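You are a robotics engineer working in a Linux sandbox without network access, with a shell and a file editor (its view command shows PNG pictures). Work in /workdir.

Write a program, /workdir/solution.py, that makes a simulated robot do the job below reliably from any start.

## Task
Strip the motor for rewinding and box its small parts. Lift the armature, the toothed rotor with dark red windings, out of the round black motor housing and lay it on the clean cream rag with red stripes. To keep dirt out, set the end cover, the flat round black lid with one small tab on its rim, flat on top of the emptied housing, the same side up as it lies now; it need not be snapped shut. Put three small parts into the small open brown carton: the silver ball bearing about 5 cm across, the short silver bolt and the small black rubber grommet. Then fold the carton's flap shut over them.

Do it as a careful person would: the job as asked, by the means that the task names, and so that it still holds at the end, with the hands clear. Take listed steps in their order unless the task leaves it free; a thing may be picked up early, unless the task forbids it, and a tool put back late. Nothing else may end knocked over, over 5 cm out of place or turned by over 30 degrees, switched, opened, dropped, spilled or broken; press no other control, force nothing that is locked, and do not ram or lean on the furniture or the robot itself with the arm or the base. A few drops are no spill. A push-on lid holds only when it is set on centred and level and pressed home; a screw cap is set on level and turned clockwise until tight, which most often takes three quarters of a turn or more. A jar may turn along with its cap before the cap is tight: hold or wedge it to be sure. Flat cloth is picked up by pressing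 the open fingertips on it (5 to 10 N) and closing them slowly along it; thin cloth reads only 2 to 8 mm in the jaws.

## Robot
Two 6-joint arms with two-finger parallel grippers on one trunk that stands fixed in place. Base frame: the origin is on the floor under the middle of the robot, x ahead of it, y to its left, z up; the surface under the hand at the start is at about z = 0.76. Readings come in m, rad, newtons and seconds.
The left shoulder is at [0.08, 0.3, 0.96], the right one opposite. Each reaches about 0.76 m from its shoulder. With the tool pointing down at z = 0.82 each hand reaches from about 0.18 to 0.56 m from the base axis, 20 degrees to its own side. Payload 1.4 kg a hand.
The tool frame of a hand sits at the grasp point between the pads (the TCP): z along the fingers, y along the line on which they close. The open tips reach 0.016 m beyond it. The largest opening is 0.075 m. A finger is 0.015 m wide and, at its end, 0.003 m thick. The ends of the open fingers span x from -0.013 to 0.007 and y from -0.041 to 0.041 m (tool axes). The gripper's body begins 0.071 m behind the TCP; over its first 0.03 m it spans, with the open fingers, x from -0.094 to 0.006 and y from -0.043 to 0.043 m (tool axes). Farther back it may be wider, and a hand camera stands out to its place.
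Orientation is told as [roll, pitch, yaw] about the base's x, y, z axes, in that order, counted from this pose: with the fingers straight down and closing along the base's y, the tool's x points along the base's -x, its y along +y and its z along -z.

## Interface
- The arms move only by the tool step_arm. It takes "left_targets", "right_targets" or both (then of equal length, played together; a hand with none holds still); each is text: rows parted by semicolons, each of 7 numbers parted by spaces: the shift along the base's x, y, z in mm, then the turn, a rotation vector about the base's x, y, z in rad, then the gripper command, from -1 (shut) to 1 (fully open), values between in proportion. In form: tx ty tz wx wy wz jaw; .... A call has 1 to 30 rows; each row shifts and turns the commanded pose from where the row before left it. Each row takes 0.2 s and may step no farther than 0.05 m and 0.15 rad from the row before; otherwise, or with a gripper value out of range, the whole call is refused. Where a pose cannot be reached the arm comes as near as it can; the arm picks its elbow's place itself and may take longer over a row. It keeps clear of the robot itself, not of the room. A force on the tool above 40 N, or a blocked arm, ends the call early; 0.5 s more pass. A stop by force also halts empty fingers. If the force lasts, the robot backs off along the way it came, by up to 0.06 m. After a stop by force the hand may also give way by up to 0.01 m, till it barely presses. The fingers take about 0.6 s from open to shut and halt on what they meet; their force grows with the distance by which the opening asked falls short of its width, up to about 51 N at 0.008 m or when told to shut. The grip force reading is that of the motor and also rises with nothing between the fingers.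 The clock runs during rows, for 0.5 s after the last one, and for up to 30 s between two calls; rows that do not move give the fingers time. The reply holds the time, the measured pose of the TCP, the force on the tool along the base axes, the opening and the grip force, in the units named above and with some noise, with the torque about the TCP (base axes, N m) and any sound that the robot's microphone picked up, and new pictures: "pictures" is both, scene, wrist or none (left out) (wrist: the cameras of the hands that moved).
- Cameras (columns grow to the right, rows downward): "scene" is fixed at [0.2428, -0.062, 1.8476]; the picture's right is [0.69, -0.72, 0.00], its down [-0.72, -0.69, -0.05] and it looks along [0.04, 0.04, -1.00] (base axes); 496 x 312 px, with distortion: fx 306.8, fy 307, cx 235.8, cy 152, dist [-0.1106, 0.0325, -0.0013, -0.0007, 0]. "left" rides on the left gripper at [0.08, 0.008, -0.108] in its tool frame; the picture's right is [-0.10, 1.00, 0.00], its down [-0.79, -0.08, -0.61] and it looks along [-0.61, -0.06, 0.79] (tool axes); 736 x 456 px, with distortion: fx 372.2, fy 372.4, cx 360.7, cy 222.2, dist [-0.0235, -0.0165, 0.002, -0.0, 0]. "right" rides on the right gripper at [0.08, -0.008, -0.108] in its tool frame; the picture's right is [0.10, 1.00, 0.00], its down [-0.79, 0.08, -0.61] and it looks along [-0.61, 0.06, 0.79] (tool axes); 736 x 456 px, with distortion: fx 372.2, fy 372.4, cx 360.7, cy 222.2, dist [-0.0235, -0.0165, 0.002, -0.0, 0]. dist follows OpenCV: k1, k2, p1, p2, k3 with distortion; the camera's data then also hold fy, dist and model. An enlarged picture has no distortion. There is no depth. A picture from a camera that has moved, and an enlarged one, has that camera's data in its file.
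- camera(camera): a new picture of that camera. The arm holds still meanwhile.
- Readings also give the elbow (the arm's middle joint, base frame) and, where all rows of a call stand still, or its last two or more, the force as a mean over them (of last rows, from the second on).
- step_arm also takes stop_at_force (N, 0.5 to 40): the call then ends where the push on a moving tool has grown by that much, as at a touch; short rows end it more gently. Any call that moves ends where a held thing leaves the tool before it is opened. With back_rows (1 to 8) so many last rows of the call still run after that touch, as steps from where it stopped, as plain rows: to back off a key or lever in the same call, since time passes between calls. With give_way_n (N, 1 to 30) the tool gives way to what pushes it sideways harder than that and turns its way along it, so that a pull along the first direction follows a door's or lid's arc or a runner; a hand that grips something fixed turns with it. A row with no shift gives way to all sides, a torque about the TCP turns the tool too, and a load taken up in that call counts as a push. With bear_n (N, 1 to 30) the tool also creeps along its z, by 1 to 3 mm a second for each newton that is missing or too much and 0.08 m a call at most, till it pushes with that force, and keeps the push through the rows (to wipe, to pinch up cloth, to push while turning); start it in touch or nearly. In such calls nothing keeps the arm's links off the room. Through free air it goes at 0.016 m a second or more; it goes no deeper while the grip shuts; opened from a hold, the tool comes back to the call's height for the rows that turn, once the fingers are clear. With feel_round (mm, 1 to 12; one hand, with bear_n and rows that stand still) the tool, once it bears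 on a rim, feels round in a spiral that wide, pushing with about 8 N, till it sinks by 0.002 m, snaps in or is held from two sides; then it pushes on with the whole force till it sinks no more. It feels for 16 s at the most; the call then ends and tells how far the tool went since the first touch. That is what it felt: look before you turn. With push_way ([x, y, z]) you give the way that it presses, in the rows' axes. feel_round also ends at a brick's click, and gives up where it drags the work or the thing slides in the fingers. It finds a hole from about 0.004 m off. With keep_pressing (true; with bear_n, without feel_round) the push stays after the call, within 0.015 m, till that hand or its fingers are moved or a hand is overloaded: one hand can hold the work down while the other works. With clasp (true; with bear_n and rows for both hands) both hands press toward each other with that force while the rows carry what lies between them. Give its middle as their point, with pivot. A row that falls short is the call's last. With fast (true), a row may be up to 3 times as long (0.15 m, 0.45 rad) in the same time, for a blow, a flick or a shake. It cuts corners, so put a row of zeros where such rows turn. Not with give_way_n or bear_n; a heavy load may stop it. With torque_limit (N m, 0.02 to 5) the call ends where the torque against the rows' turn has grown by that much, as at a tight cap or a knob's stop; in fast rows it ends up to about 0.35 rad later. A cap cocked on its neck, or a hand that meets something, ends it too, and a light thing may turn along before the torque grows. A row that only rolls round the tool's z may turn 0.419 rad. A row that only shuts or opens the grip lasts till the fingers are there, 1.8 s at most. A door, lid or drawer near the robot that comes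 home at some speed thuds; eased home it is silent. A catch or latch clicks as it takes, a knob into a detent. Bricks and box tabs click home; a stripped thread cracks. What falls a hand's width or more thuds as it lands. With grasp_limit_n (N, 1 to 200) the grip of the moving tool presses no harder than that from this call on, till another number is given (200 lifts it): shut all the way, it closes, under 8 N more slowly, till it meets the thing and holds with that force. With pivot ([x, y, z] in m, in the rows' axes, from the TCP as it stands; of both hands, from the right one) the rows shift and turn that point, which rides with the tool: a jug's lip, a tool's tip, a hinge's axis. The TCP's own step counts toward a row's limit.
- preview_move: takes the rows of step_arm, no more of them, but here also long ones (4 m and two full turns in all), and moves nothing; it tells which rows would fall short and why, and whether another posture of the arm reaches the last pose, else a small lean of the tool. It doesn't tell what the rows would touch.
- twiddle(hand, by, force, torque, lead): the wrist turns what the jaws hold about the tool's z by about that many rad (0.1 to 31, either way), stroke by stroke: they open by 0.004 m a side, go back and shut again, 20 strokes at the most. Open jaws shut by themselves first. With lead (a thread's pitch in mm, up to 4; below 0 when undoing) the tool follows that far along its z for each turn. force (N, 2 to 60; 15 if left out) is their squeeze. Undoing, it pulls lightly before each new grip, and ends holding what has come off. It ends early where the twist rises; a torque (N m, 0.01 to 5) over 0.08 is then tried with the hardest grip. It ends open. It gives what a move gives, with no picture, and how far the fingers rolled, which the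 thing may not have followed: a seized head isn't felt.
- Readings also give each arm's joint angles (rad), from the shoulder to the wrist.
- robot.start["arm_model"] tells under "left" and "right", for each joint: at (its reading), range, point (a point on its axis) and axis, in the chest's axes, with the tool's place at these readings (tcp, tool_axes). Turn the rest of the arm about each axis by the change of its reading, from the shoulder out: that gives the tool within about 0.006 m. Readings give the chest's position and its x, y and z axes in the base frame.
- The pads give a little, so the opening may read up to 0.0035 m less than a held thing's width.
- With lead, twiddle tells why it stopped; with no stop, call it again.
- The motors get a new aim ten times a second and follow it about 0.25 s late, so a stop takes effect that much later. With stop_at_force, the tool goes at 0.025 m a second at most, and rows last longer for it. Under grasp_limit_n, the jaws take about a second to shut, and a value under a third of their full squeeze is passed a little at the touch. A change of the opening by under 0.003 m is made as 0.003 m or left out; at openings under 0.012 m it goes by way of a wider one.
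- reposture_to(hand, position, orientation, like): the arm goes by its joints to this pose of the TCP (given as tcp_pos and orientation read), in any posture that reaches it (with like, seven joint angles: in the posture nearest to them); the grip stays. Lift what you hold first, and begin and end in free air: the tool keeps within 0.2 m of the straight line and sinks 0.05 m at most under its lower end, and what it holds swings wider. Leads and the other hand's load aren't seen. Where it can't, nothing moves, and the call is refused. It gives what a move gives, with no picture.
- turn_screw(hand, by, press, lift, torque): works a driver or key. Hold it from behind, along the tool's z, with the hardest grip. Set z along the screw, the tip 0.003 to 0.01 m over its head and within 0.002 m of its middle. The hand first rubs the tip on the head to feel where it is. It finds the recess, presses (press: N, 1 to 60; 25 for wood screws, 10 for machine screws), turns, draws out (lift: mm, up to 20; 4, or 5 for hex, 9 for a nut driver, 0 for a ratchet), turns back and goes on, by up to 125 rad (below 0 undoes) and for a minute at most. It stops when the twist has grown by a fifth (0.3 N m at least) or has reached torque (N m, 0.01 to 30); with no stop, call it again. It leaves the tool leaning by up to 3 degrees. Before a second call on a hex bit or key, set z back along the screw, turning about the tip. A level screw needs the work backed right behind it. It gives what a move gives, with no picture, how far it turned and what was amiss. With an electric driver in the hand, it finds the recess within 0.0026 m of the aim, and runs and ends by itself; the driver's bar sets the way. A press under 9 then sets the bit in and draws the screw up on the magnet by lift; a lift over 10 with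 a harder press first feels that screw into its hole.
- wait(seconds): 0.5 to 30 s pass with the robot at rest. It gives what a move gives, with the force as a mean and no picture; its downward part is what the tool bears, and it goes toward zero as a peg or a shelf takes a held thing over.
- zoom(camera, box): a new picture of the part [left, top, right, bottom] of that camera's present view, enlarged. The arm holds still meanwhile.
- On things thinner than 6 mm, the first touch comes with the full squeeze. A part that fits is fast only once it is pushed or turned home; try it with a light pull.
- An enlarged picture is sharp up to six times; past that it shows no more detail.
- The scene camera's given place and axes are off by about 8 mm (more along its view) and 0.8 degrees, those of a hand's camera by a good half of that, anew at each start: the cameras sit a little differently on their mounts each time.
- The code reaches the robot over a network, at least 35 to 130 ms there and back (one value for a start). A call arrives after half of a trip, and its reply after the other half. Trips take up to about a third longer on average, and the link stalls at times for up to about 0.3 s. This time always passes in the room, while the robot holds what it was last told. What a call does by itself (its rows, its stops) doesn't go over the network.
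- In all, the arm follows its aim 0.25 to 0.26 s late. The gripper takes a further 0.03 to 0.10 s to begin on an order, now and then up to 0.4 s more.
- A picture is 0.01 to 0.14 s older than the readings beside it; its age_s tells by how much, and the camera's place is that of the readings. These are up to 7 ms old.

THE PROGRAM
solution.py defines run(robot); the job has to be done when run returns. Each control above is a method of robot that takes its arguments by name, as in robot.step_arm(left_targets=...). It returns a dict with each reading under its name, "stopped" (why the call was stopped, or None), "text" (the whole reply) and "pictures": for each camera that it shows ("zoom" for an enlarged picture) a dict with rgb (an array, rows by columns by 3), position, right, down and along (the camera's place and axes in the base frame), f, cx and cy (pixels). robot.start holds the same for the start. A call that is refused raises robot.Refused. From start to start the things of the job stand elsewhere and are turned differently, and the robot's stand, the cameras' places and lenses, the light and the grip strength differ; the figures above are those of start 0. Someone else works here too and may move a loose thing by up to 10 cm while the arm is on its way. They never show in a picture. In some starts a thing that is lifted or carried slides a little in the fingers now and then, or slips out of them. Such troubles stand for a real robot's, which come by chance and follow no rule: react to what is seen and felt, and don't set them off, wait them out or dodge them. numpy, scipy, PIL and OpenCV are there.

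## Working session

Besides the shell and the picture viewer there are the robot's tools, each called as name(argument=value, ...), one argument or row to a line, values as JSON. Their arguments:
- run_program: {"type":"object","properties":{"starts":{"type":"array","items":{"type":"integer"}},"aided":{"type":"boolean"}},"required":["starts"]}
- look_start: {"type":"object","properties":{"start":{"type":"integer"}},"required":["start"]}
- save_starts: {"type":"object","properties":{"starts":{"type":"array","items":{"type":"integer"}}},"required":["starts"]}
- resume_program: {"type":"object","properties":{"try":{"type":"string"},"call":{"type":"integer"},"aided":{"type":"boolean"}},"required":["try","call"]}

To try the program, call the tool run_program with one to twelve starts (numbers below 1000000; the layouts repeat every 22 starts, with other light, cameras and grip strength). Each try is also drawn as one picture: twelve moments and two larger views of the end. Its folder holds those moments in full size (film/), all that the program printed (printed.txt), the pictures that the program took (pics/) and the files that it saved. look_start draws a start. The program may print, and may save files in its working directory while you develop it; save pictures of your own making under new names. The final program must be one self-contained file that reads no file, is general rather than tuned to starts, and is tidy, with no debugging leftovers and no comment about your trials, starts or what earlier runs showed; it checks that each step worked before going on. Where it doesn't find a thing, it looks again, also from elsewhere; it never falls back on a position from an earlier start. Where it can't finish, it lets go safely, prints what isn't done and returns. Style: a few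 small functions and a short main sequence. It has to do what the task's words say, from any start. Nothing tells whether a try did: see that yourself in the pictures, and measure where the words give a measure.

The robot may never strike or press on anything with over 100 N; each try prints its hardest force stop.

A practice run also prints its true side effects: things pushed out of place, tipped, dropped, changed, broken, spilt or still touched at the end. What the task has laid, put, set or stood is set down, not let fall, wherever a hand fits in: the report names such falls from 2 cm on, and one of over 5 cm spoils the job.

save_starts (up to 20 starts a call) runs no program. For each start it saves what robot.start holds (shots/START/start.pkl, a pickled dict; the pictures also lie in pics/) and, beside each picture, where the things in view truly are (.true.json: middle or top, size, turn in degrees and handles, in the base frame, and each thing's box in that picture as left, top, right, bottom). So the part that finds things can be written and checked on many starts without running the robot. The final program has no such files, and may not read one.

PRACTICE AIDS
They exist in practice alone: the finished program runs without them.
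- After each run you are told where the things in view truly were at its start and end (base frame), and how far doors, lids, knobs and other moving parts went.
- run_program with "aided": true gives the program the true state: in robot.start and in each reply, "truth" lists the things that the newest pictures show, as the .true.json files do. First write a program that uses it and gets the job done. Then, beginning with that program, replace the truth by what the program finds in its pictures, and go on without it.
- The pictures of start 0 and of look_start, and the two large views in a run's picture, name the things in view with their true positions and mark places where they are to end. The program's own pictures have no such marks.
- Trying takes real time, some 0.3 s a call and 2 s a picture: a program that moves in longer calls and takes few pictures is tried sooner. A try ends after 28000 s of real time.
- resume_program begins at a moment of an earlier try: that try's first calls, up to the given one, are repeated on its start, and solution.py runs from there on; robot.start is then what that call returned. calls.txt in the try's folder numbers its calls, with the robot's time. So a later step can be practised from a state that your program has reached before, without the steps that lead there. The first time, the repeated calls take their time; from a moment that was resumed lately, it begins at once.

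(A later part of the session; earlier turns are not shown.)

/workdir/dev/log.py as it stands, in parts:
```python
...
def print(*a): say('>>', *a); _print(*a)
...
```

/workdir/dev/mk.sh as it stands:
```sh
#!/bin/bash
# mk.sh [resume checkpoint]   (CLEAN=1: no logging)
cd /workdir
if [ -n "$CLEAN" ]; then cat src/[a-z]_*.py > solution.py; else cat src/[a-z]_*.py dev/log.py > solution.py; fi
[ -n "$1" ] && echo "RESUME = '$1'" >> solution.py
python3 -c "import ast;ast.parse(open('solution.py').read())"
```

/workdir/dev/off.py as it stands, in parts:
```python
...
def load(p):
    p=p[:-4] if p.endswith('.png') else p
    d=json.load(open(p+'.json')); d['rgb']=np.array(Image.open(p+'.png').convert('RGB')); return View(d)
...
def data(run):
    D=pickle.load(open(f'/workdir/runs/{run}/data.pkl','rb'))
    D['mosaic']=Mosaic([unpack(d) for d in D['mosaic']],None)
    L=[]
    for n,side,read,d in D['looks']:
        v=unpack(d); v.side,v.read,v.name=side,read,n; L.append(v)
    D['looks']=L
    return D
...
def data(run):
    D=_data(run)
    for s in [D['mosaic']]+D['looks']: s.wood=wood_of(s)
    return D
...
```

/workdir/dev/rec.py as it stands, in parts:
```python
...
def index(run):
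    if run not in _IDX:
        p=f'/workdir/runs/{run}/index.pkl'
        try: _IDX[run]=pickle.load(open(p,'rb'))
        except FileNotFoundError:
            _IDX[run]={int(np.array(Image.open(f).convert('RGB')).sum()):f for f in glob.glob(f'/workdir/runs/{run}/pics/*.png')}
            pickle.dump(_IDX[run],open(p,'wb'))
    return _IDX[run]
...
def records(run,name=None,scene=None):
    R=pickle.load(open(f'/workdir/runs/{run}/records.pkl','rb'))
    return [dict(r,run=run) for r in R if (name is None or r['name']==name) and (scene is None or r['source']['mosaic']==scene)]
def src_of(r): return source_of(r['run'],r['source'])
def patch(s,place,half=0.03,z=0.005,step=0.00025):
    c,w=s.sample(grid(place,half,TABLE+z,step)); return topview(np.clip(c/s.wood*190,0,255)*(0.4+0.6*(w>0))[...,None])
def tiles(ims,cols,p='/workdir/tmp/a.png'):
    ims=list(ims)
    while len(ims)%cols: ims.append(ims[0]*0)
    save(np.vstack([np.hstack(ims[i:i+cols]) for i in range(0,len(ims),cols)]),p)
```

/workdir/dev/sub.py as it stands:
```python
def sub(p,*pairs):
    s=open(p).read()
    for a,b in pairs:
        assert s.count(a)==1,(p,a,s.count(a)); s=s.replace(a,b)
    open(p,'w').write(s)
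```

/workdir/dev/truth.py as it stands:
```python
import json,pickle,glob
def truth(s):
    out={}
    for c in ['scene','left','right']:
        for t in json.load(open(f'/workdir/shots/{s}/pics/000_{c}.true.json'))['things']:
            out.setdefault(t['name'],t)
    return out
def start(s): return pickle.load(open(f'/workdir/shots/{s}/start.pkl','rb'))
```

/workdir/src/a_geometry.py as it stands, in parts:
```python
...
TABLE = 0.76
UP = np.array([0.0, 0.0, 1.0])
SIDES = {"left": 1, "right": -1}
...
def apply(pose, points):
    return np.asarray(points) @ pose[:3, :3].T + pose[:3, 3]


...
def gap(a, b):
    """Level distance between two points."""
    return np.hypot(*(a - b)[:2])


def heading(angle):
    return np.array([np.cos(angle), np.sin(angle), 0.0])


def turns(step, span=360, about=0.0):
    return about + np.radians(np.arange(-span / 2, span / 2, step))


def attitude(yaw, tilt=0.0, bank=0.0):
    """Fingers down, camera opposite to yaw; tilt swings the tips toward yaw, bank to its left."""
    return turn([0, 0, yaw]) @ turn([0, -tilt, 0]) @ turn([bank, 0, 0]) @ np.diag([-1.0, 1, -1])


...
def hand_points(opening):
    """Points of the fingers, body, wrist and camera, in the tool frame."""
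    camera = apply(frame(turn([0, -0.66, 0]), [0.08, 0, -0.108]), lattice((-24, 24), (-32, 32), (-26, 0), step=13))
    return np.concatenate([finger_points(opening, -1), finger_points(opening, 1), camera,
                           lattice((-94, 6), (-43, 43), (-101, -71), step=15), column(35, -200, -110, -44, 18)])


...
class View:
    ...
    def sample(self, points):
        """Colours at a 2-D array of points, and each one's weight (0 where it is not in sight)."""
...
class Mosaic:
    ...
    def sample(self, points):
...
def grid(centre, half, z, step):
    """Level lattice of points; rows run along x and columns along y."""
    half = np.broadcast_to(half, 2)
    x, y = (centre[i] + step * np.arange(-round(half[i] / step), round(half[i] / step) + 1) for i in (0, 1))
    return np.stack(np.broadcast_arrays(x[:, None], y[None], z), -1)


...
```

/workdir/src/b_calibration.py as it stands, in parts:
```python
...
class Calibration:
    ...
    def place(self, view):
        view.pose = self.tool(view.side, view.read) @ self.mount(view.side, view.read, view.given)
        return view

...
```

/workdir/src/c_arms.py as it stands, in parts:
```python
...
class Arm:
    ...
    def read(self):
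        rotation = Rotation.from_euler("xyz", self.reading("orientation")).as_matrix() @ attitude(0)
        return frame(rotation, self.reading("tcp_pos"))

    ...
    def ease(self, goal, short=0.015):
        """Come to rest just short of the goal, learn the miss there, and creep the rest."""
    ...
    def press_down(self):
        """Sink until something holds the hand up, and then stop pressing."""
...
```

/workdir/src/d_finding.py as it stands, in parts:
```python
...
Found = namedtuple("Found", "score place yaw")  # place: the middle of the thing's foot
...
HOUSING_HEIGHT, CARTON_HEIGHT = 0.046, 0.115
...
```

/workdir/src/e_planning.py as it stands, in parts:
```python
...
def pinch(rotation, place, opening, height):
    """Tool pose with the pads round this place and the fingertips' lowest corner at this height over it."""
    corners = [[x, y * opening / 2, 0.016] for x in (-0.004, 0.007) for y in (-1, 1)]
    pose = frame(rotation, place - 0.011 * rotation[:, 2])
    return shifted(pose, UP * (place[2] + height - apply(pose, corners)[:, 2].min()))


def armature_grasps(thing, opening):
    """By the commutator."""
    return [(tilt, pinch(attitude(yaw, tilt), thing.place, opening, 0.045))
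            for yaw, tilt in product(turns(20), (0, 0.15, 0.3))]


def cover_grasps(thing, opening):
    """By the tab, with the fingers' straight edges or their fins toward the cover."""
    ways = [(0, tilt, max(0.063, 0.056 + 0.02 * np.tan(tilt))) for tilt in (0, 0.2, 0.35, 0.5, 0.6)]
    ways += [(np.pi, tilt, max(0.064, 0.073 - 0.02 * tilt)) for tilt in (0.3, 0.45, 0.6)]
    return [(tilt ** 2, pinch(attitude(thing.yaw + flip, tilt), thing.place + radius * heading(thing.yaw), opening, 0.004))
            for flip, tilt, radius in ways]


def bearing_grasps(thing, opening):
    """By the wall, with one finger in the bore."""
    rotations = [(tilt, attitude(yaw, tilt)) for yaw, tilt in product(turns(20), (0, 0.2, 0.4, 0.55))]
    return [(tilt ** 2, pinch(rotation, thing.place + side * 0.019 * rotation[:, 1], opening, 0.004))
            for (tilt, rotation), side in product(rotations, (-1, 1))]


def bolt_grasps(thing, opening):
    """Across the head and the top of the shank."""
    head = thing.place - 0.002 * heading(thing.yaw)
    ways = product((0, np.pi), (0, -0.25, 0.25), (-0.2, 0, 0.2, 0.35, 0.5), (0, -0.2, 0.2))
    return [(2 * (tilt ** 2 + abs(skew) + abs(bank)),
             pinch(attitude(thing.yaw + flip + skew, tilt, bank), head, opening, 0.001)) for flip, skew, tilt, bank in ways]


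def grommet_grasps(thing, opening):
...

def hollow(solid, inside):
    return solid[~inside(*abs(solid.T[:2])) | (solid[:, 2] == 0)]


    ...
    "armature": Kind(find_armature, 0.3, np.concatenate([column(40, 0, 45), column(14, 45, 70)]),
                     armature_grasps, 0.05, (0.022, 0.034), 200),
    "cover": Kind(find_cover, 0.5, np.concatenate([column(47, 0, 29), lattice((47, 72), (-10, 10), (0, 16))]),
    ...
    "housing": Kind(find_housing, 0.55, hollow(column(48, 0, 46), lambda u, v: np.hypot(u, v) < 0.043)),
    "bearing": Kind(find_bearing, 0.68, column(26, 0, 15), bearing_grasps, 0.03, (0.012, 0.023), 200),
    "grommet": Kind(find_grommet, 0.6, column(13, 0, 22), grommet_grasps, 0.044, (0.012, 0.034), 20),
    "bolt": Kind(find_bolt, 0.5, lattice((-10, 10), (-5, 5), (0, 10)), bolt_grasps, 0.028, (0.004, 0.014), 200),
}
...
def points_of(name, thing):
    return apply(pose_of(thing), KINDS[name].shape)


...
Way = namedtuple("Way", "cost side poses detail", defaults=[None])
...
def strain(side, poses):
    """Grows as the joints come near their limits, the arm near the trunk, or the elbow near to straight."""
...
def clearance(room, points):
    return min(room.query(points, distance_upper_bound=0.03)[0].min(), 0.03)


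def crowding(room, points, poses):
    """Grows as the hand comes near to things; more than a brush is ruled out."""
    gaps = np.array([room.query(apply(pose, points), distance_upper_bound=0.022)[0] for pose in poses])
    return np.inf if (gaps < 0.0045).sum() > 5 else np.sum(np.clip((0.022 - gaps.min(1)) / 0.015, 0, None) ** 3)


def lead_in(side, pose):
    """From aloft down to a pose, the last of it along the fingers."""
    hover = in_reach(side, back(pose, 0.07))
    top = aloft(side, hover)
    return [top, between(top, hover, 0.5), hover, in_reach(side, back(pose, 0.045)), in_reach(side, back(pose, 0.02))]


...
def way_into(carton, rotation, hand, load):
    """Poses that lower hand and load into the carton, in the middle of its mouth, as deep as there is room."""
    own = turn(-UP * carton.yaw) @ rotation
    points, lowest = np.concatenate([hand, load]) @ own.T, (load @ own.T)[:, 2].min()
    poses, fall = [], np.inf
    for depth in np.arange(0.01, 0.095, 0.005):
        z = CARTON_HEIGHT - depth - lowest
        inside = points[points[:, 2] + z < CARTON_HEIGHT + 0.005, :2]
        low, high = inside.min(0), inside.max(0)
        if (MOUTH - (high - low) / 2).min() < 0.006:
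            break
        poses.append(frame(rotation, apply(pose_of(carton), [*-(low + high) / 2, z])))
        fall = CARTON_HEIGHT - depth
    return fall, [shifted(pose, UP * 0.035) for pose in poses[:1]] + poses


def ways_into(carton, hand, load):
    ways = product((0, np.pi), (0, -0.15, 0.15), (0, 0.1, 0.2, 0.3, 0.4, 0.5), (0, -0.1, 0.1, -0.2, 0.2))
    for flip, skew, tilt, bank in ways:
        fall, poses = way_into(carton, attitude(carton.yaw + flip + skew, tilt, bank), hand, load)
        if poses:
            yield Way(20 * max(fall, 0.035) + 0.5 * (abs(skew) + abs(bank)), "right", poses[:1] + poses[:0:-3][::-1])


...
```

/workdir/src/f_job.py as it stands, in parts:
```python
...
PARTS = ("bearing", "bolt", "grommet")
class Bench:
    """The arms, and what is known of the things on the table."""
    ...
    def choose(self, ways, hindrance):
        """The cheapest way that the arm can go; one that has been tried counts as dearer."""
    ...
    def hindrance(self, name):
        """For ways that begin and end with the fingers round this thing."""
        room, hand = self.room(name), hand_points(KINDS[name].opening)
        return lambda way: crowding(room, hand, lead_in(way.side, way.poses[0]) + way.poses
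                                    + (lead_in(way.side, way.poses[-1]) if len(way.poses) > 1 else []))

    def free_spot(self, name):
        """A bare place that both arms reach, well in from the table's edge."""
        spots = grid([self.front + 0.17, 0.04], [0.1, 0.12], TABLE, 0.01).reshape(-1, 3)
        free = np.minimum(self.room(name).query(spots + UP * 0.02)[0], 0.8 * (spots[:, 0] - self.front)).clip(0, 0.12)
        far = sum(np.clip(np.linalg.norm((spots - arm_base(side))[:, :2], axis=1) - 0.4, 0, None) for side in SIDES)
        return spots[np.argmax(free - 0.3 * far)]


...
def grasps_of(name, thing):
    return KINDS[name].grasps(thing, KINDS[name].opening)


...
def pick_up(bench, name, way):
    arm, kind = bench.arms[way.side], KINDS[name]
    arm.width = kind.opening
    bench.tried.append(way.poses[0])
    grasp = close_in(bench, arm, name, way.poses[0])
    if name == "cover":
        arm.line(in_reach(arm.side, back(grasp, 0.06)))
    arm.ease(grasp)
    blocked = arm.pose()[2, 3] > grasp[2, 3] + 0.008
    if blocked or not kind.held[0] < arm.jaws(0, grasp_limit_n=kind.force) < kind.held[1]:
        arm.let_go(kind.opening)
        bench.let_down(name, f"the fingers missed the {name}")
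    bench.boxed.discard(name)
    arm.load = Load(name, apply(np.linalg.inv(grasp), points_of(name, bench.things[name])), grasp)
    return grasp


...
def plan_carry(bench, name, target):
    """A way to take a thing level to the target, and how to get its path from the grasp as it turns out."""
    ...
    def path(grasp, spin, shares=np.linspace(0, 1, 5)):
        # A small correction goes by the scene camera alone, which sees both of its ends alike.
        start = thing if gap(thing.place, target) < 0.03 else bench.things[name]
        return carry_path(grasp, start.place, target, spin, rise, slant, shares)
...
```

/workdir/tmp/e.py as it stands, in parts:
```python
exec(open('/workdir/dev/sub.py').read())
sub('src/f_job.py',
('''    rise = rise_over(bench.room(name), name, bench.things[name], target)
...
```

```bash
cd /workdir && cat dev/off.py | head -30; cat > tmp/b150.py <<'E'
exec(open('/workdir/dev/rec.py').read())
st=pickle.load(open('/workdir/runs/036_start150/ck_3.pkl','rb'))
b=Bench.__new__(Bench); b.__dict__.update(st['bench'],things={k:Found(*v) for k,v in st['things'].items()})
b.things.pop('bearing')
for k,v in b.things.items(): print(k,v)
R=records('036_start150')
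r=[r for r in R if r['name']=='bolt' and r['n']==273 and r['found']][0]; f=Found(*r['found'][0]); print(f)
b.things['bolt']=f
h=b.hindrance('bolt')
for side in SIDES:
    rows=sorted(((bias+strain(side,[g])+h(Way(0,side,[g])),bias,strain(side,[g]),i) for i,(bias,g) in enumerate(grasps_of('bolt',f))))
    print(side,np.round(rows[:4],2))
ims=[]
for r in R:
    if r['name']=='t_bolt': s=src_of(r); ims.append(s.rgb[::1,::1].copy()); print(r['n'],r['found'])
r=[r for r in R if r['name']=='bolt' and r['n']==303][0]; print(r['found'])
tiles(ims,2)
E
python3 tmp/b150.py
```

```text
import sys,json,glob,pickle,numpy as np,cv2
from PIL import Image
src=''.join(open(f).read() for f in sorted(glob.glob('/workdir/src/[a-z]_*.py')))
exec(src+open('/workdir/dev/dbg.py').read(),globals())
def load(p):
    p=p[:-4] if p.endswith('.png') else p
    d=json.load(open(p+'.json')); d['rgb']=np.array(Image.open(p+'.png').convert('RGB')); return View(d)
def save(im,p='/workdir/tmp/a.png'): Image.fromarray(np.clip(im,0,255).astype(np.uint8)).save(p)
def topview(im): return im[::-1,::-1]
def unpack(d):
    v=View.__new__(View); v.__dict__.update(d); v.free=np.ones(v.rgb.shape[:2],np.uint8); return v
def data(run):
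    D=pickle.load(open(f'/workdir/runs/{run}/data.pkl','rb'))
    D['mosaic']=Mosaic([unpack(d) for d in D['mosaic']],None)
    L=[]
    for n,side,read,d in D['looks']:
        v=unpack(d); v.side,v.read,v.name=side,read,n; L.append(v)
    D['looks']=L
    return D
sys.path.insert(0,'/workdir/dev'); from mont import mont
def wood_of(s):
    return wood_colour(s)
_data=data
def data(run):
    D=_data(run)
    for s in [D['mosaic']]+D['looks']: s.wood=wood_of(s)
    return D
from truth import truth
def raw_mosaic(run,n=30):
    fs=sorted(glob.glob(f'/workdir/runs/{run}/pics/*_zoom.png')); vs=[]; last=None
carton Found(score=0.8284212590705682, place=array([ 0.45, -0.21,  0.76]), yaw=np.float64(-1.2915436464758039))
rag Found(score=0.6287363963708038, place=array([0.44, 0.41, 0.76]), yaw=np.float64(0.0))
armature Found(score=0.7586856034985574, place=array([0.43, 0.41, 0.76]), yaw=0.0)
cover Found(score=0.818888976223774, place=array([0.48, 0.21, 0.81]), yaw=np.float64(-0.07853981633974483))
housing Found(score=0.7430571593619336, place=array([0.48, 0.21, 0.76]), yaw=0.0)
grommet Found(score=0.9264981807346906, place=array([ 0.42, -0.02,  0.76]), yaw=0.0)
bolt Found(score=0.801257999910018, place=array([0.48, 0.1 , 0.76]), yaw=np.float64(0.39269908169872414))
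Found(score=np.float32(0.60228443), place=array([0.45, 0.14, 0.76]), yaw=np.float64(0.1308996938995747))
left [[ 2.74  1.4   0.   29.  ]
 [ 3.05  0.9   0.   14.  ]
 [ 3.4   1.4   0.   44.  ]
 [  inf  0.    0.    3.  ]]
right [[ 2.75  1.4   0.02 29.  ]
 [ 3.05  0.9   0.   14.  ]
 [ 3.4   1.4   0.   44.  ]
 [  inf  0.     inf  3.  ]]
252 [(0.7949657397566668, array([0.48, 0.1 , 0.76]), np.float64(0.5235987755982988))]
255 [(0.0, array([0., 0., 0.]), 0.0)]
278 [(0.6994217667786761, array([0.45, 0.15, 0.76]), np.float64(0.0))]
281 [(0.6964088495605969, array([0.45, 0.15, 0.76]), np.float64(0.0))]
[(0.730259470912205, array([0.46, 0.15, 0.76]), np.float64(-0.2617993877991494))]
```

View /workdir/tmp/a.png

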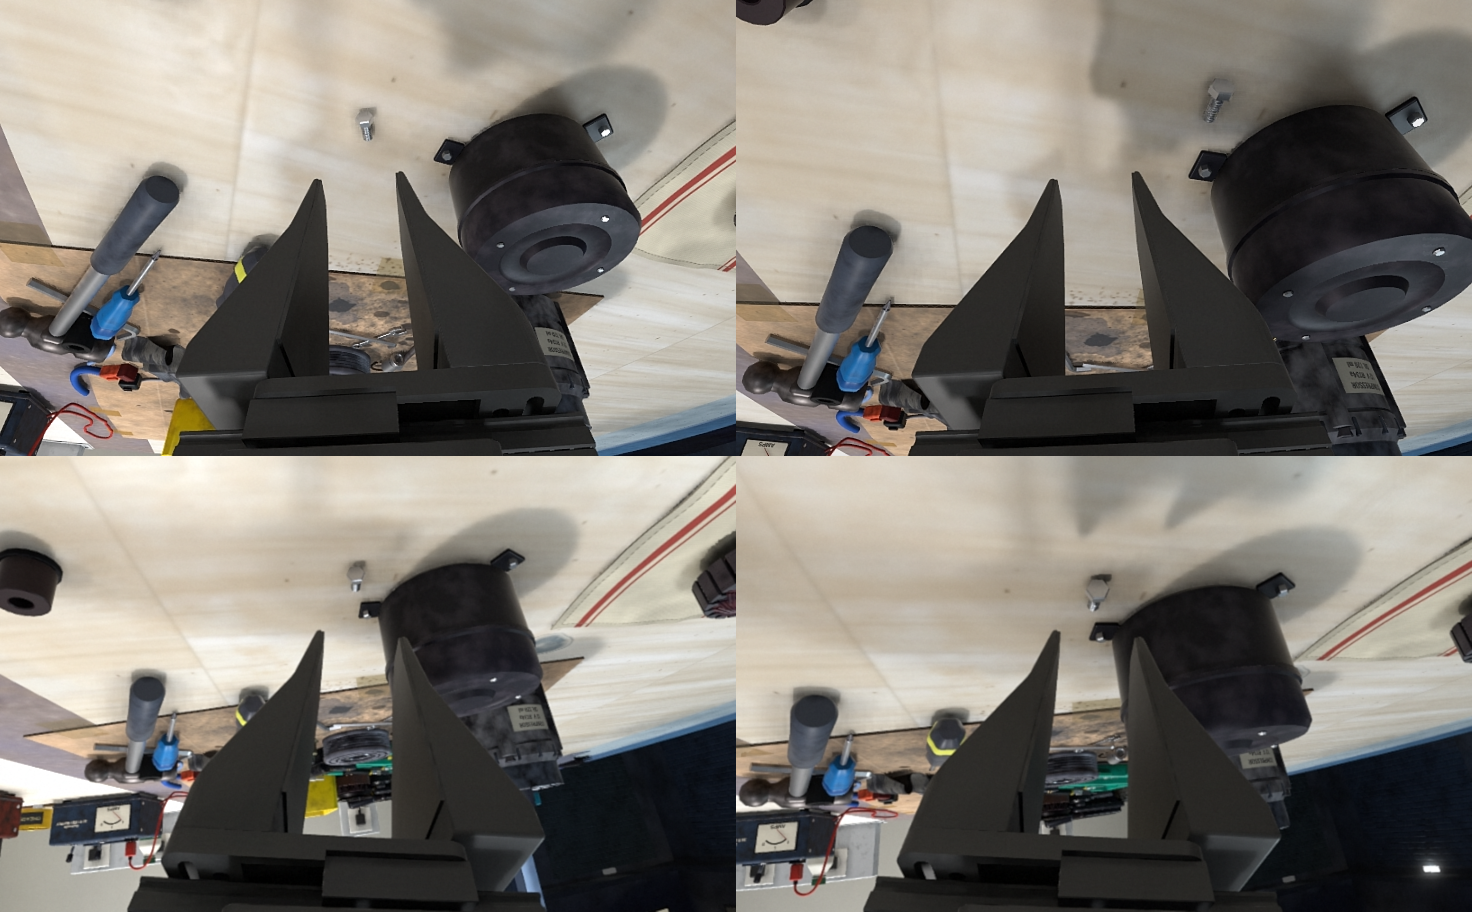

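```bash
cd /workdir && cat > tmp/og.py <<'E'
exec(open('/workdir/dev/off.py').read())
carton=Found(1,np.array([0.35,-0.15,TABLE]),0.0); thing=Found(1,np.array([0.3,0.1,TABLE]),0.0)
for height in (0.003,0.005):
  for ptilt in (-0.3,-0.15,0,0.2,0.4,0.55):
    g=pinch(attitude(0,ptilt),thing.place,0.068,height)
    load=apply(np.linalg.inv(g),points_of('bearing',thing))[::3]; c=apply(np.linalg.inv(g),thing.place+UP*0.0075)
    rows=[]
    for flip,tilt,bank in product((0,np.pi/2),(0,0.1,0.2,0.3,0.4,0.5),(0,0.1)):
        fall,poses=way_into(carton,attitude(flip,tilt,bank),hand_points(0.057),load)
        if poses: rows.append((round(fall*1000),round(1000*(apply(poses[-1],c)[2]-TABLE-0.011)),round(flip,1),tilt,bank))
    print(height,ptilt,sorted(rows)[:4])
E
python3 tmp/og.py
```

```text
0.003 -0.3 [(50, 58, 1.6, 0.2, 0), (50, 58, 1.6, 0.2, 0.1), (50, 60, 1.6, 0.3, 0), (50, 60, 1.6, 0.3, 0.1)]
0.003 -0.15 [(55, 60, 1.6, 0.2, 0), (55, 60, 1.6, 0.2, 0.1), (55, 62, 1.6, 0.3, 0), (55, 62, 1.6, 0.3, 0.1)]
0.003 0 [(55, 57, 1.6, 0.2, 0), (55, 59, 1.6, 0.3, 0), (55, 59, 1.6, 0.3, 0.1), (55, 61, 1.6, 0.4, 0)]
0.003 0.2 [(60, 57, 1.6, 0.2, 0), (60, 59, 1.6, 0.2, 0.1), (60, 59, 1.6, 0.3, 0), (60, 60, 1.6, 0.3, 0.1)]
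0.003 0.4 [(55, 57, 1.6, 0.2, 0), (60, 59, 1.6, 0.3, 0), (60, 60, 1.6, 0.3, 0.1), (60, 62, 1.6, 0.2, 0.1)]
0.003 0.55 [(55, 58, 1.6, 0.3, 0), (55, 58, 1.6, 0.3, 0.1), (55, 60, 1.6, 0.2, 0), (60, 60, 1.6, 0.4, 0)]
0.005 -0.3 [(50, 58, 1.6, 0.2, 0), (50, 58, 1.6, 0.2, 0.1), (50, 60, 1.6, 0.3, 0), (50, 60, 1.6, 0.3, 0.1)]
0.005 -0.15 [(50, 55, 1.6, 0.2, 0), (50, 57, 1.6, 0.3, 0), (50, 57, 1.6, 0.3, 0.1), (50, 59, 1.6, 0.4, 0)]
0.005 0 [(55, 57, 1.6, 0.2, 0), (55, 57, 1.6, 0.2, 0.1), (55, 59, 1.6, 0.3, 0), (55, 59, 1.6, 0.3, 0.1)]
0.005 0.2 [(60, 57, 1.6, 0.2, 0), (60, 59, 1.6, 0.2, 0.1), (60, 59, 1.6, 0.3, 0), (60, 60, 1.6, 0.3, 0.1)]
0.005 0.4 [(55, 54, 1.6, 0.3, 0), (55, 55, 1.6, 0.3, 0.1), (55, 57, 1.6, 0.2, 0), (60, 56, 1.6, 0.4, 0)]
0.005 0.55 [(55, 58, 1.6, 0.3, 0), (55, 58, 1.6, 0.3, 0.1), (55, 60, 1.6, 0.2, 0), (55, 60, 1.6, 0.2, 0.1)]
```

```bash
cd /workdir && cp -r src tmp/src_036 && python3 - <<'E'
import sys,re; sys.path.insert(0,'dev')
from sub import sub
s=open('src/e_planning.py').read()
a=s.index('def armature_grasps'); b=s.index('def cover_grasps')
s=s[:a]+'''def round_grasps(height, tilts=(0, 0.2, 0.4, 0.55, 0.65)):
    """Across a round thing from any side, with the fingertips at this height."""
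    return lambda thing, opening: [(tilt ** 2, pinch(attitude(yaw, tilt), thing.place, opening, height))
                                   for yaw, tilt in product(turns(20), tilts)]


'''+s[b:]
a=s.index('def bearing_grasps'); b=s.index('def hollow')
s=s[:a]+'''def bolt_grasps(thing, opening):
    """Best across the head and the top of the shank; taken askew, the bolt turns into line with the pads."""
    head = thing.place - 0.002 * heading(thing.yaw)
    return [(2 * tilt ** 2 + min(2 * abs(np.sin(skew)), 1), pinch(attitude(thing.yaw + skew, tilt), head, opening, 0.001))
            for skew, tilt in product(turns(15), (-0.2, 0, 0.2, 0.35, 0.5, 0.65))]


'''+s[b:]
open('src/e_planning.py','w').write(s)
sub('src/e_planning.py',
('armature_grasps, 0.05,','round_grasps(0.045, (0, 0.2, 0.3)), 0.05,'),
('bearing_grasps, 0.03, (0.012, 0.023), 200)','round_grasps(0.003), 0.068, (0.044, 0.056), 200)'),
('grommet_grasps, 0.044,','round_grasps(0.009), 0.044,'),
('bolt_grasps, 0.028, (0.004, 0.014), 200)','bolt_grasps, 0.03, (0.004, 0.022), 200)'),
('''    for depth in np.arange(0.01, 0.095, 0.005):''','''    for depth in np.arange(0.01, 0.095, 0.003):'''),
('''< CARTON_HEIGHT + 0.005, :2]''','''< CARTON_HEIGHT + 0.003, :2]'''),
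('''    ways = product((0, np.pi), (0, -0.15, 0.15), (0, 0.1, 0.2, 0.3, 0.4, 0.5), (0, -0.1, 0.1, -0.2, 0.2))
''','''    ways = product(turns(90), (0, -0.15, 0.15), (0, 0.1, 0.2, 0.3, 0.4, 0.5), (0, -0.15, 0.15))
'''),
('poses[:1] + poses[:0:-3][::-1])','poses[:1] + poses[:0:-5][::-1])'),
('''def lead_in(side, pose):''','''def hidden(room, grasp):
    """Whether something stands between the hand's camera and what the fingers are about to take."""
    return clearance(room, apply(grasp, np.linspace([0.08, 0, -0.143], [0, 0, 0.011], 30))) < 0.006


def lead_in(side, pose):'''))
sub('src/f_job.py',
('''        return lambda way: crowding(room, hand, lead_in(way.side, way.poses[0]) + way.poses
                                    + (lead_in(way.side, way.poses[-1]) if len(way.poses) > 1 else []))
''','''
        def cost(way):
            leaving = lead_in(way.side, way.poses[-1]) if len(way.poses) > 1 else []
            poses = lead_in(way.side, way.poses[0]) + way.poses + leaving
            return crowding(room, hand, poses) + 5 * hidden(room, way.poses[0])
        return cost
'''),
('''    arm.ease(grasp)
    blocked''','''    arm.ease(grasp)
    if name == "bolt":
        arm.press_down()
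    blocked'''))
E
cat > tmp/cov.py <<'E'
import sys
exec(open('/workdir/dev/off.py').read())
import time
rng=np.random.default_rng(int(sys.argv[1])); res={}
class A:
    def can_follow(s,p): return True
runs=sorted(glob.glob('/workdir/runs/03[136]_start*'))
for it in range(int(sys.argv[2])):
    d=runs[rng.integers(len(runs))]
    st=pickle.load(open(d+'/ck_3.pkl','rb'))
    b=Bench.__new__(Bench); b.__dict__.update(st['bench'],things={k:Found(*v) for k,v in st['things'].items()}); b.arms={s:A() for s in SIDES}; b.tried=[]
    name=PARTS[it%3]
    if name not in b.things: continue
    for n in PARTS[:it%3]: b.things.pop(n,None)
    room=b.room(name); home=b.things[name].place
    low=cKDTree(room.data[room.data[:,2]<TABLE+0.03,:2])
    for k in range(300):
        t=Found(1,home+rng.uniform(0.03,0.1)*heading(rng.uniform(0,7)),rng.uniform(0,7))
        g=low.query(points_of(name,t)[:,:2])[0].min()
        inside=gap(t.place,b.things['housing'].place)<0.05 or gap(t.place,b.things['carton'].place)<0.06
        if 0.008<g<0.03 and not inside and t.place[0]>b.front+0.03: break
    else: continue
    b.things[name]=t; t0=time.time()
    way=b.choose((Way(bias,'right',[gr]) for bias,gr in grasps_of(name,t)),b.hindrance(name))
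    c=way.cost
    if c>0.4: c=min(c,plan_carry(b,name,b.free_spot(name))[0].cost)
    near=min((gap(t.place,v.place),k) for k,v in b.things.items() if k!=name)[1]
    print(name,d[-3:],'gap %d'%(g*1000),near,'cost %.1f'%c,'t %.1f'%(time.time()-t0),t.place[:2].round(3),round(t.yaw,2),flush=True)
E
(python3 tmp/cov.py 1 90 > tmp/c1.txt & python3 tmp/cov.py 2 90 > tmp/c2.txt; wait); cat tmp/c1.txt tmp/c2.txt | awk '{n[$1]++; if($7=="inf")f[$1]++; else if($7>3)h[$1]++} END{for(k in n)print k,n[k],"none",f[k],"dear",h[k]}'; cat tmp/c1.txt tmp/c2.txt | awk '$7=="inf"||$7>3' | sort | head -50
```

```text
bolt 57 none  dear 3
bearing 60 none  dear 
grommet 51 none 3 dear 3
bolt 115 gap 11 housing cost 9.2 t 2.3 [0.48 0.31] 0.78
bolt 116 gap 16 cover cost 10.9 t 1.7 [0.52 0.17] 2.82
bolt 152 gap 8 carton cost 4.5 t 2.9 [ 0.34 -0.05] 0.55
grommet 114 gap 19 cover cost inf t 0.7 [0.57 0.17] 4.63
grommet 126 gap 15 carton cost 3.2 t 1.7 [ 0.28 -0.05] 1.13
grommet 127 gap 13 carton cost 4.1 t 1.7 [ 0.4  -0.07] 4.02
grommet 127 gap 22 carton cost 3.7 t 2.7 [ 0.33 -0.07] 0.11
grommet 129 gap 25 carton cost inf t 3.0 [ 0.31 -0.1 ] 4.03
grommet 151 gap 19 carton cost inf t 1.7 [ 0.28 -0.09] 6.43
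```

```bash
cd /workdir && grep "STEP 3" runs/036_start1{42,44,50,53}/log.txt runs/033_start122/log.txt | cut -c1-50; dev/mk.sh 036_start144/ck_3.pkl
```

```text
runs/036_start142/log.txt:[164  202] == STEP 3 put
runs/036_start144/log.txt:[165  213] == STEP 3 put
runs/036_start150/log.txt:[158  198] == STEP 3 put
runs/036_start153/log.txt:[168  206] == STEP 3 put
runs/033_start122/log.txt:[154  218] == STEP 3 put
```

resume_program(
  try="036_start144",
  call=165,
  aided=true,
)

```text
start 144: the program ran to its end; ended at 523 s after 266 calls; force stops 0; side effects: none; picture: runs/037_start144/film.png
truly, at the start (base frame, m): motor armature middle [0.43, 0.23, 0.797], turned -90.0 degrees; clean cream rag middle [0.373, 0.438, 0.761], its own corners [[0.266, 0.535, 0.761], [0.275, 0.338, 0.761], [0.473, 0.345, 0.762], [0.465, 0.542, 0.761]], 100% lying open; motor end cover middle [0.418, 0.065, 0.774], turned 3.0 degrees; motor housing middle [0.43, 0.224, 0.783], turned -90.0 degrees; old bearing middle [0.254, 0.282, 0.767], turned -85.0 degrees; small open carton middle [0.396, -0.222, 0.817], turned 168.0 degrees; rubber grommet middle [0.245, 0.087, 0.771], turned -128.0 degrees; short bolt middle [0.327, 0.164, 0.764], turned -80.0 degrees; carton flap middle [0.382, -0.288, 0.881], turned to 11.2 degrees (shut 180.0, open 0.0); compressor shaft middle [0.604, 0.347, 0.904], turned to -0.0 degrees (shut 0.0, open 360.0); air-con compressor middle [0.622, 0.345, 0.833], turned -90.0 degrees; small pry bar middle [0.675, 0.291, 0.767], turned 4.0 degrees; grey screwdriver middle [0.648, 0.061, 0.776], turned -13.0 degrees; extension bar middle [0.648, 0.101, 0.768], turned -22.0 degrees; small spanner middle [0.71, 0.238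, 0.765], turned -30.0 degrees; small hex key middle [0.715, 0.215, 0.766], turned -92.0 degrees
truly, at the end (base frame, m): motor armature middle [0.37, 0.439, 0.793], turned -90.0 degrees; clean cream rag middle [0.373, 0.438, 0.761], its own corners [[0.266, 0.535, 0.761], [0.275, 0.338, 0.761], [0.472, 0.345, 0.762], [0.465, 0.542, 0.761]], 100% lying open; motor end cover middle [0.427, 0.242, 0.82], turned 4.0 degrees; motor housing middle [0.428, 0.225, 0.783], turned -90.0 degrees; old bearing middle [0.399, -0.233, 0.771], turned -155.0 degrees; small open carton middle [0.396, -0.222, 0.817], turned 168.0 degrees; rubber grommet middle [0.4, -0.234, 0.791], turned -54.0 degrees; short bolt middle [0.356, -0.206, 0.773], turned -89.0 degrees; carton flap middle [0.392, -0.239, 0.876], turned to 180.0 degrees (shut 180.0, open 0.0); vice jaw middle [0.38, -0.718, 0.83], slid to -0.0 (shut 0.0, open 0.08); vice screw bar middle [0.38, -0.793, 0.806], turned to -0.0 degrees (shut 0.0, open 200.0)
truly, parts that move: carton flap turns from 180 (shut) to 0 (open) degrees: 11.2 at the start, 11.2 to 180 on the way, 180 at the end; compressor shaft turns from 0 (shut) to 360 (open) degrees: -0 at the start, -0 to -0 on the way, -0 at the end; vice jaw slides from 0 (shut) to 80 (open) mm: -0 at the start, -0 to -0 on the way, -0 at the end; compressor pulley seat turns from 0 (shut) to 360 (open) degrees: 0 at the start, 0 to 0 on the way, 0 at the end; vice screw bar turns from 0 (shut) to 200 (open) degrees: -0 at the start, -0 to -0 on the way, -0 at the end
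Setback: the right arm stopped: stopped in row 8 (right hand): the held thing left the tool; the commanded pose is now the measured one.
The job is done.
cpu 44
```

```bash
cd /workdir && cut -c1-170 runs/037_start144/log.txt | grep -v "boxed?" | head -100
```

```text
[165    0] == STEP 3 put the bearing, the bolt and the grommet into the carton
[166    0] way right cost 0.78 slope 0.65 detail None joints [ 1.19  1.17  0.89  0.51  0.33 -0.46]
[167    0] way left cost 0.00 slope 0.00 detail 0.0 joints [-0.27  0.19  2.54  0.42  0.    0.78]
[168    0] way left cost 0.00 slope 0.00 detail 0.0 joints [-0.27  0.19  2.54  0.42  0.    0.78]
[168    0] PICK bearing
[171  224]    left bearing 0.88 [1 0] 0
[174  227]    left bearing 0.82 [1 0] 0
[178  232] jaws 0 -> 0.0476 57.5 miss [-1.1  1.1 -1.3] [-0.  -0.1 -0. ]
[188  245]    ~ bearing [254, 282, 767, -83.0, 0, 0] -> [370, 2, 769, -83.0, 1, None]
[190  247] touch miss [ 1.7 -1.   2.4] [-0.3 -0.3 -0.2] steps 1 [ 0.3 -0.9  0.8] [-0.4, -0.5, 0.6] [-3.1, 0.6, 2.1]
[192  248] jaws 0.068 -> 0.0675 0.0 miss [-0.5  0.1 -0.2] [0.  0.2 0.1]
[212  258] way right cost 0.00 slope 0.00 detail None joints [0.67 0.81 1.5  0.83 0.   1.37]
[212  258] PICK bearing
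[215  272]    right bearing 0.88 [0 1] 0
[218  275]    right bearing 0.80 [ 1 -1] 0
[221  279] jaws 0 -> 0.0511 57.5 miss [ 0.6 -0.3 -1.5] [-0.  -0.1  0.1]
[224  284]    ! heard: thud
[224  284]    ! STOP stopped in row 8 (right hand): the held thing left the tool; the commanded pose is now the measured one
[224  284] >> Setback: the right arm stopped: stopped in row 8 (right hand): the held thing left the tool; the commanded pose is now the measured one.
[225  286] jaws 0 -> 0.0 45.2 miss [-0.  -0.  -0.1] [-0.  0.  0.]
[226  286]    ~ bearing [370, 2, 769, -83.0, 1, 0] -> [383, 32, 767, 104.0, 180, None]
[227  287] jaws 0.012 -> 0.0119 0.0 miss [ 0.2 -0.2 -0.1] [ 0.  0. -0.]
[244  292]    scene bearing near ['0.11 (-16,11) 0', '0.10 (13,-5) 0']
[244  292]    scene bearing all ['0.86 (377,28) 0', '0.59 (435,238) 0']
[245  292] way right cost 0.00 slope 0.00 detail None joints [0.71 0.92 1.29 0.92 0.   1.4 ]
[245  292] PICK bearing
[248  307]    right bearing 0.88 [-1  1] 0
[251  310]    right bearing 0.78 [ 2 -1] 0
[253  312]    right bearing 0.80 [-1  1] 0
[256  316] jaws 0 -> 0.0504 58.4 miss [ 0.7  0.3 -0.9] [-0.   0.2  0. ]
[260  320] way right cost 1.08 slope 0.20 detail None joints [ 0.24  0.25  1.74  1.06  0.18 -1.1 ]
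[262  326]    ~ bearing [383, 32, 767, 104.0, 180, 0] -> [386, -266, 932, -139.0, 169, None]
[262  326]    right carton 0.45 [-1 -2] 0
[262  326]    right carton 0.45 [-1 -2] 0
[270  337]    ~ bearing [386, -266, 932, -139.0, 169, None] -> [394, -231, 825, -139.0, 169, None]
[271  338] jaws 0.0564 -> 0.0563 0.0 miss [ 0.2 -1.1 -1.5] [ 0.   0.1 -0.1]
[279  352]    ~ bearing [394, -231, 825, -139.0, 169, None] -> [399, -233, 771, -155.0, 180, None]
[295  352] way right cost 0.25 slope 0.35 detail None joints [ 1.03  1.08  0.99  0.8   0.21 -0.64]
[295  352] PICK bolt
[299  368]    right bolt 0.78 [-2  6] 0
[302  372]    right bolt 0.75 [0 0] 0
[307  377] touch miss [-1.9 -1.   1.3] [ 0.  -0.1 -0.1] steps 1 [-1.3 -1.3  1.8] [-7.1, -11.3, 2.5] [-4.4, -7.1, 3.7]
[308  379] jaws 0 -> 0.0095 58.2 miss [-0.9  0.1  0.6] [-0.  0. -0.]
[312  383] way right cost 0.70 slope 0.20 detail None joints [ 0.2   0.25  1.76  0.95 -0.08  0.42]
[314  389]    ~ bolt [327, 164, 764, -77.0, 8, 0] -> [347, -212, 931, 173.0, 2, None]
[314  389]    right carton 0.60 [0 1] 0
[314  389]    right carton 0.60 [0 1] 0
[323  401]    ~ bolt [347, -212, 931, 173.0, 2, None] -> [367, -219, 798, 171.0, 2, None]
[324  402] jaws 0.0155 -> 0.015 0.0 miss [ 0.9 -1.  -0.8] [ 0.1 -0.1 -0.2]
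[333  414]    ~ bolt [367, -219, 798, 171.0, 2, None] -> [356, -206, 773, -91.0, 90, None]
[349  414] way right cost 0.00 slope 0.00 detail None joints [1.03 0.8  1.51 0.84 0.   1.38]
[349  414] PICK grommet
[352  431]    right grommet 0.76 [-4  3] 0
[355  434]    right grommet 0.81 [ 5 -2] 0
[357  436]    right grommet 0.73 [0 0] 0
[360  442] jaws 0 -> 0.022 16.8 miss [-1.4 -2.7 -2.7] [-0.6  0.1  0.3]
[361  442]    ~ grommet [245, 87, 771, -128.0, 0, 0] -> [244, 84, 771, -132.0, 1, None]
[364  446] way right cost 0.72 slope 0.30 detail None joints [ 0.18  0.21  1.78  1.03  0.28 -1.16]
[366  451]    ~ grommet [244, 84, 771, -132.0, 1, None] -> [385, -271, 938, -34.0, 16, None]
[366  451]    right carton 0.55 [0 1] 0
[366  451]    right carton 0.55 [0 1] 0
[375  463]    ~ grommet [385, -271, 938, -34.0, 16, None] -> [394, -233, 815, -33.0, 16, None]
[376  464] jaws 0.027999999999999997 -> 0.028 0.0 miss [-0.2 -1.5 -0.6] [-0.2  0.4  0.1]
[385  479]    ~ grommet [394, -233, 815, -33.0, 16, None] -> [400, -234, 791, -54.0, 32, None]
[400  479] == STEP 4 fold the flap shut
[401  479] way right cost 0.06 slope 0.85 detail -0.0 joints [-0.42  0.63  1.85  0.89  0.83 -0.3 ]
[408  511]    ! heard: thud
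[409  511]    ~ flap [382, -288, 881, None, 0, 11.2] -> [392, -239, 876, None, None, 180.0]
[411  514] touch miss [-2.2  0.9  2. ] [ 0.6 -0.1 -0.2] steps 1 [-2.   2.   2.1] [0.2, -1.8, 2.1] [-0.3, -0.9, 3.5]
[431  521] fold 180.0 0.6451066204199509
[431  521] >> The job is done.
[431  521] >> cpu 44
```

```bash
cd /workdir && cat > tmp/st.py <<'E'
exec(open('/workdir/dev/rec.py').read())
ims=[]
for run,p,n0 in (('036_start144',[0.305,-0.484],239),('036_start153',[0.433,0.374],204)):
    R=[r for r in records(run,'bearing') if r['n']>=n0]
    off=np.array([-0.004,-0.003]) if '144' in run else np.array([0.0,0.0])
    k=0; seen=set()
    for r in R:
        key=r['source']['views'][0]['sum']
        if key in seen: continue
        seen.add(key); s=src_of(r)
        c,w=s.sample(grid(np.add(p,off),0.01,TABLE+0.026,0.002))
        if (w>0).mean()>0.9 or k==0:
            if r['source']['mosaic'] and k: continue
            ims.append(patch(s,np.add(p,off),0.07,0.026,0.0005)); k+=1
            if k==4: break
    print(run,k)
    while len(ims)%4: ims.append(ims[0]*0)
tiles(ims,4)
E
python3 tmp/st.py
```

```text
036_start144 4
036_start153 4
```

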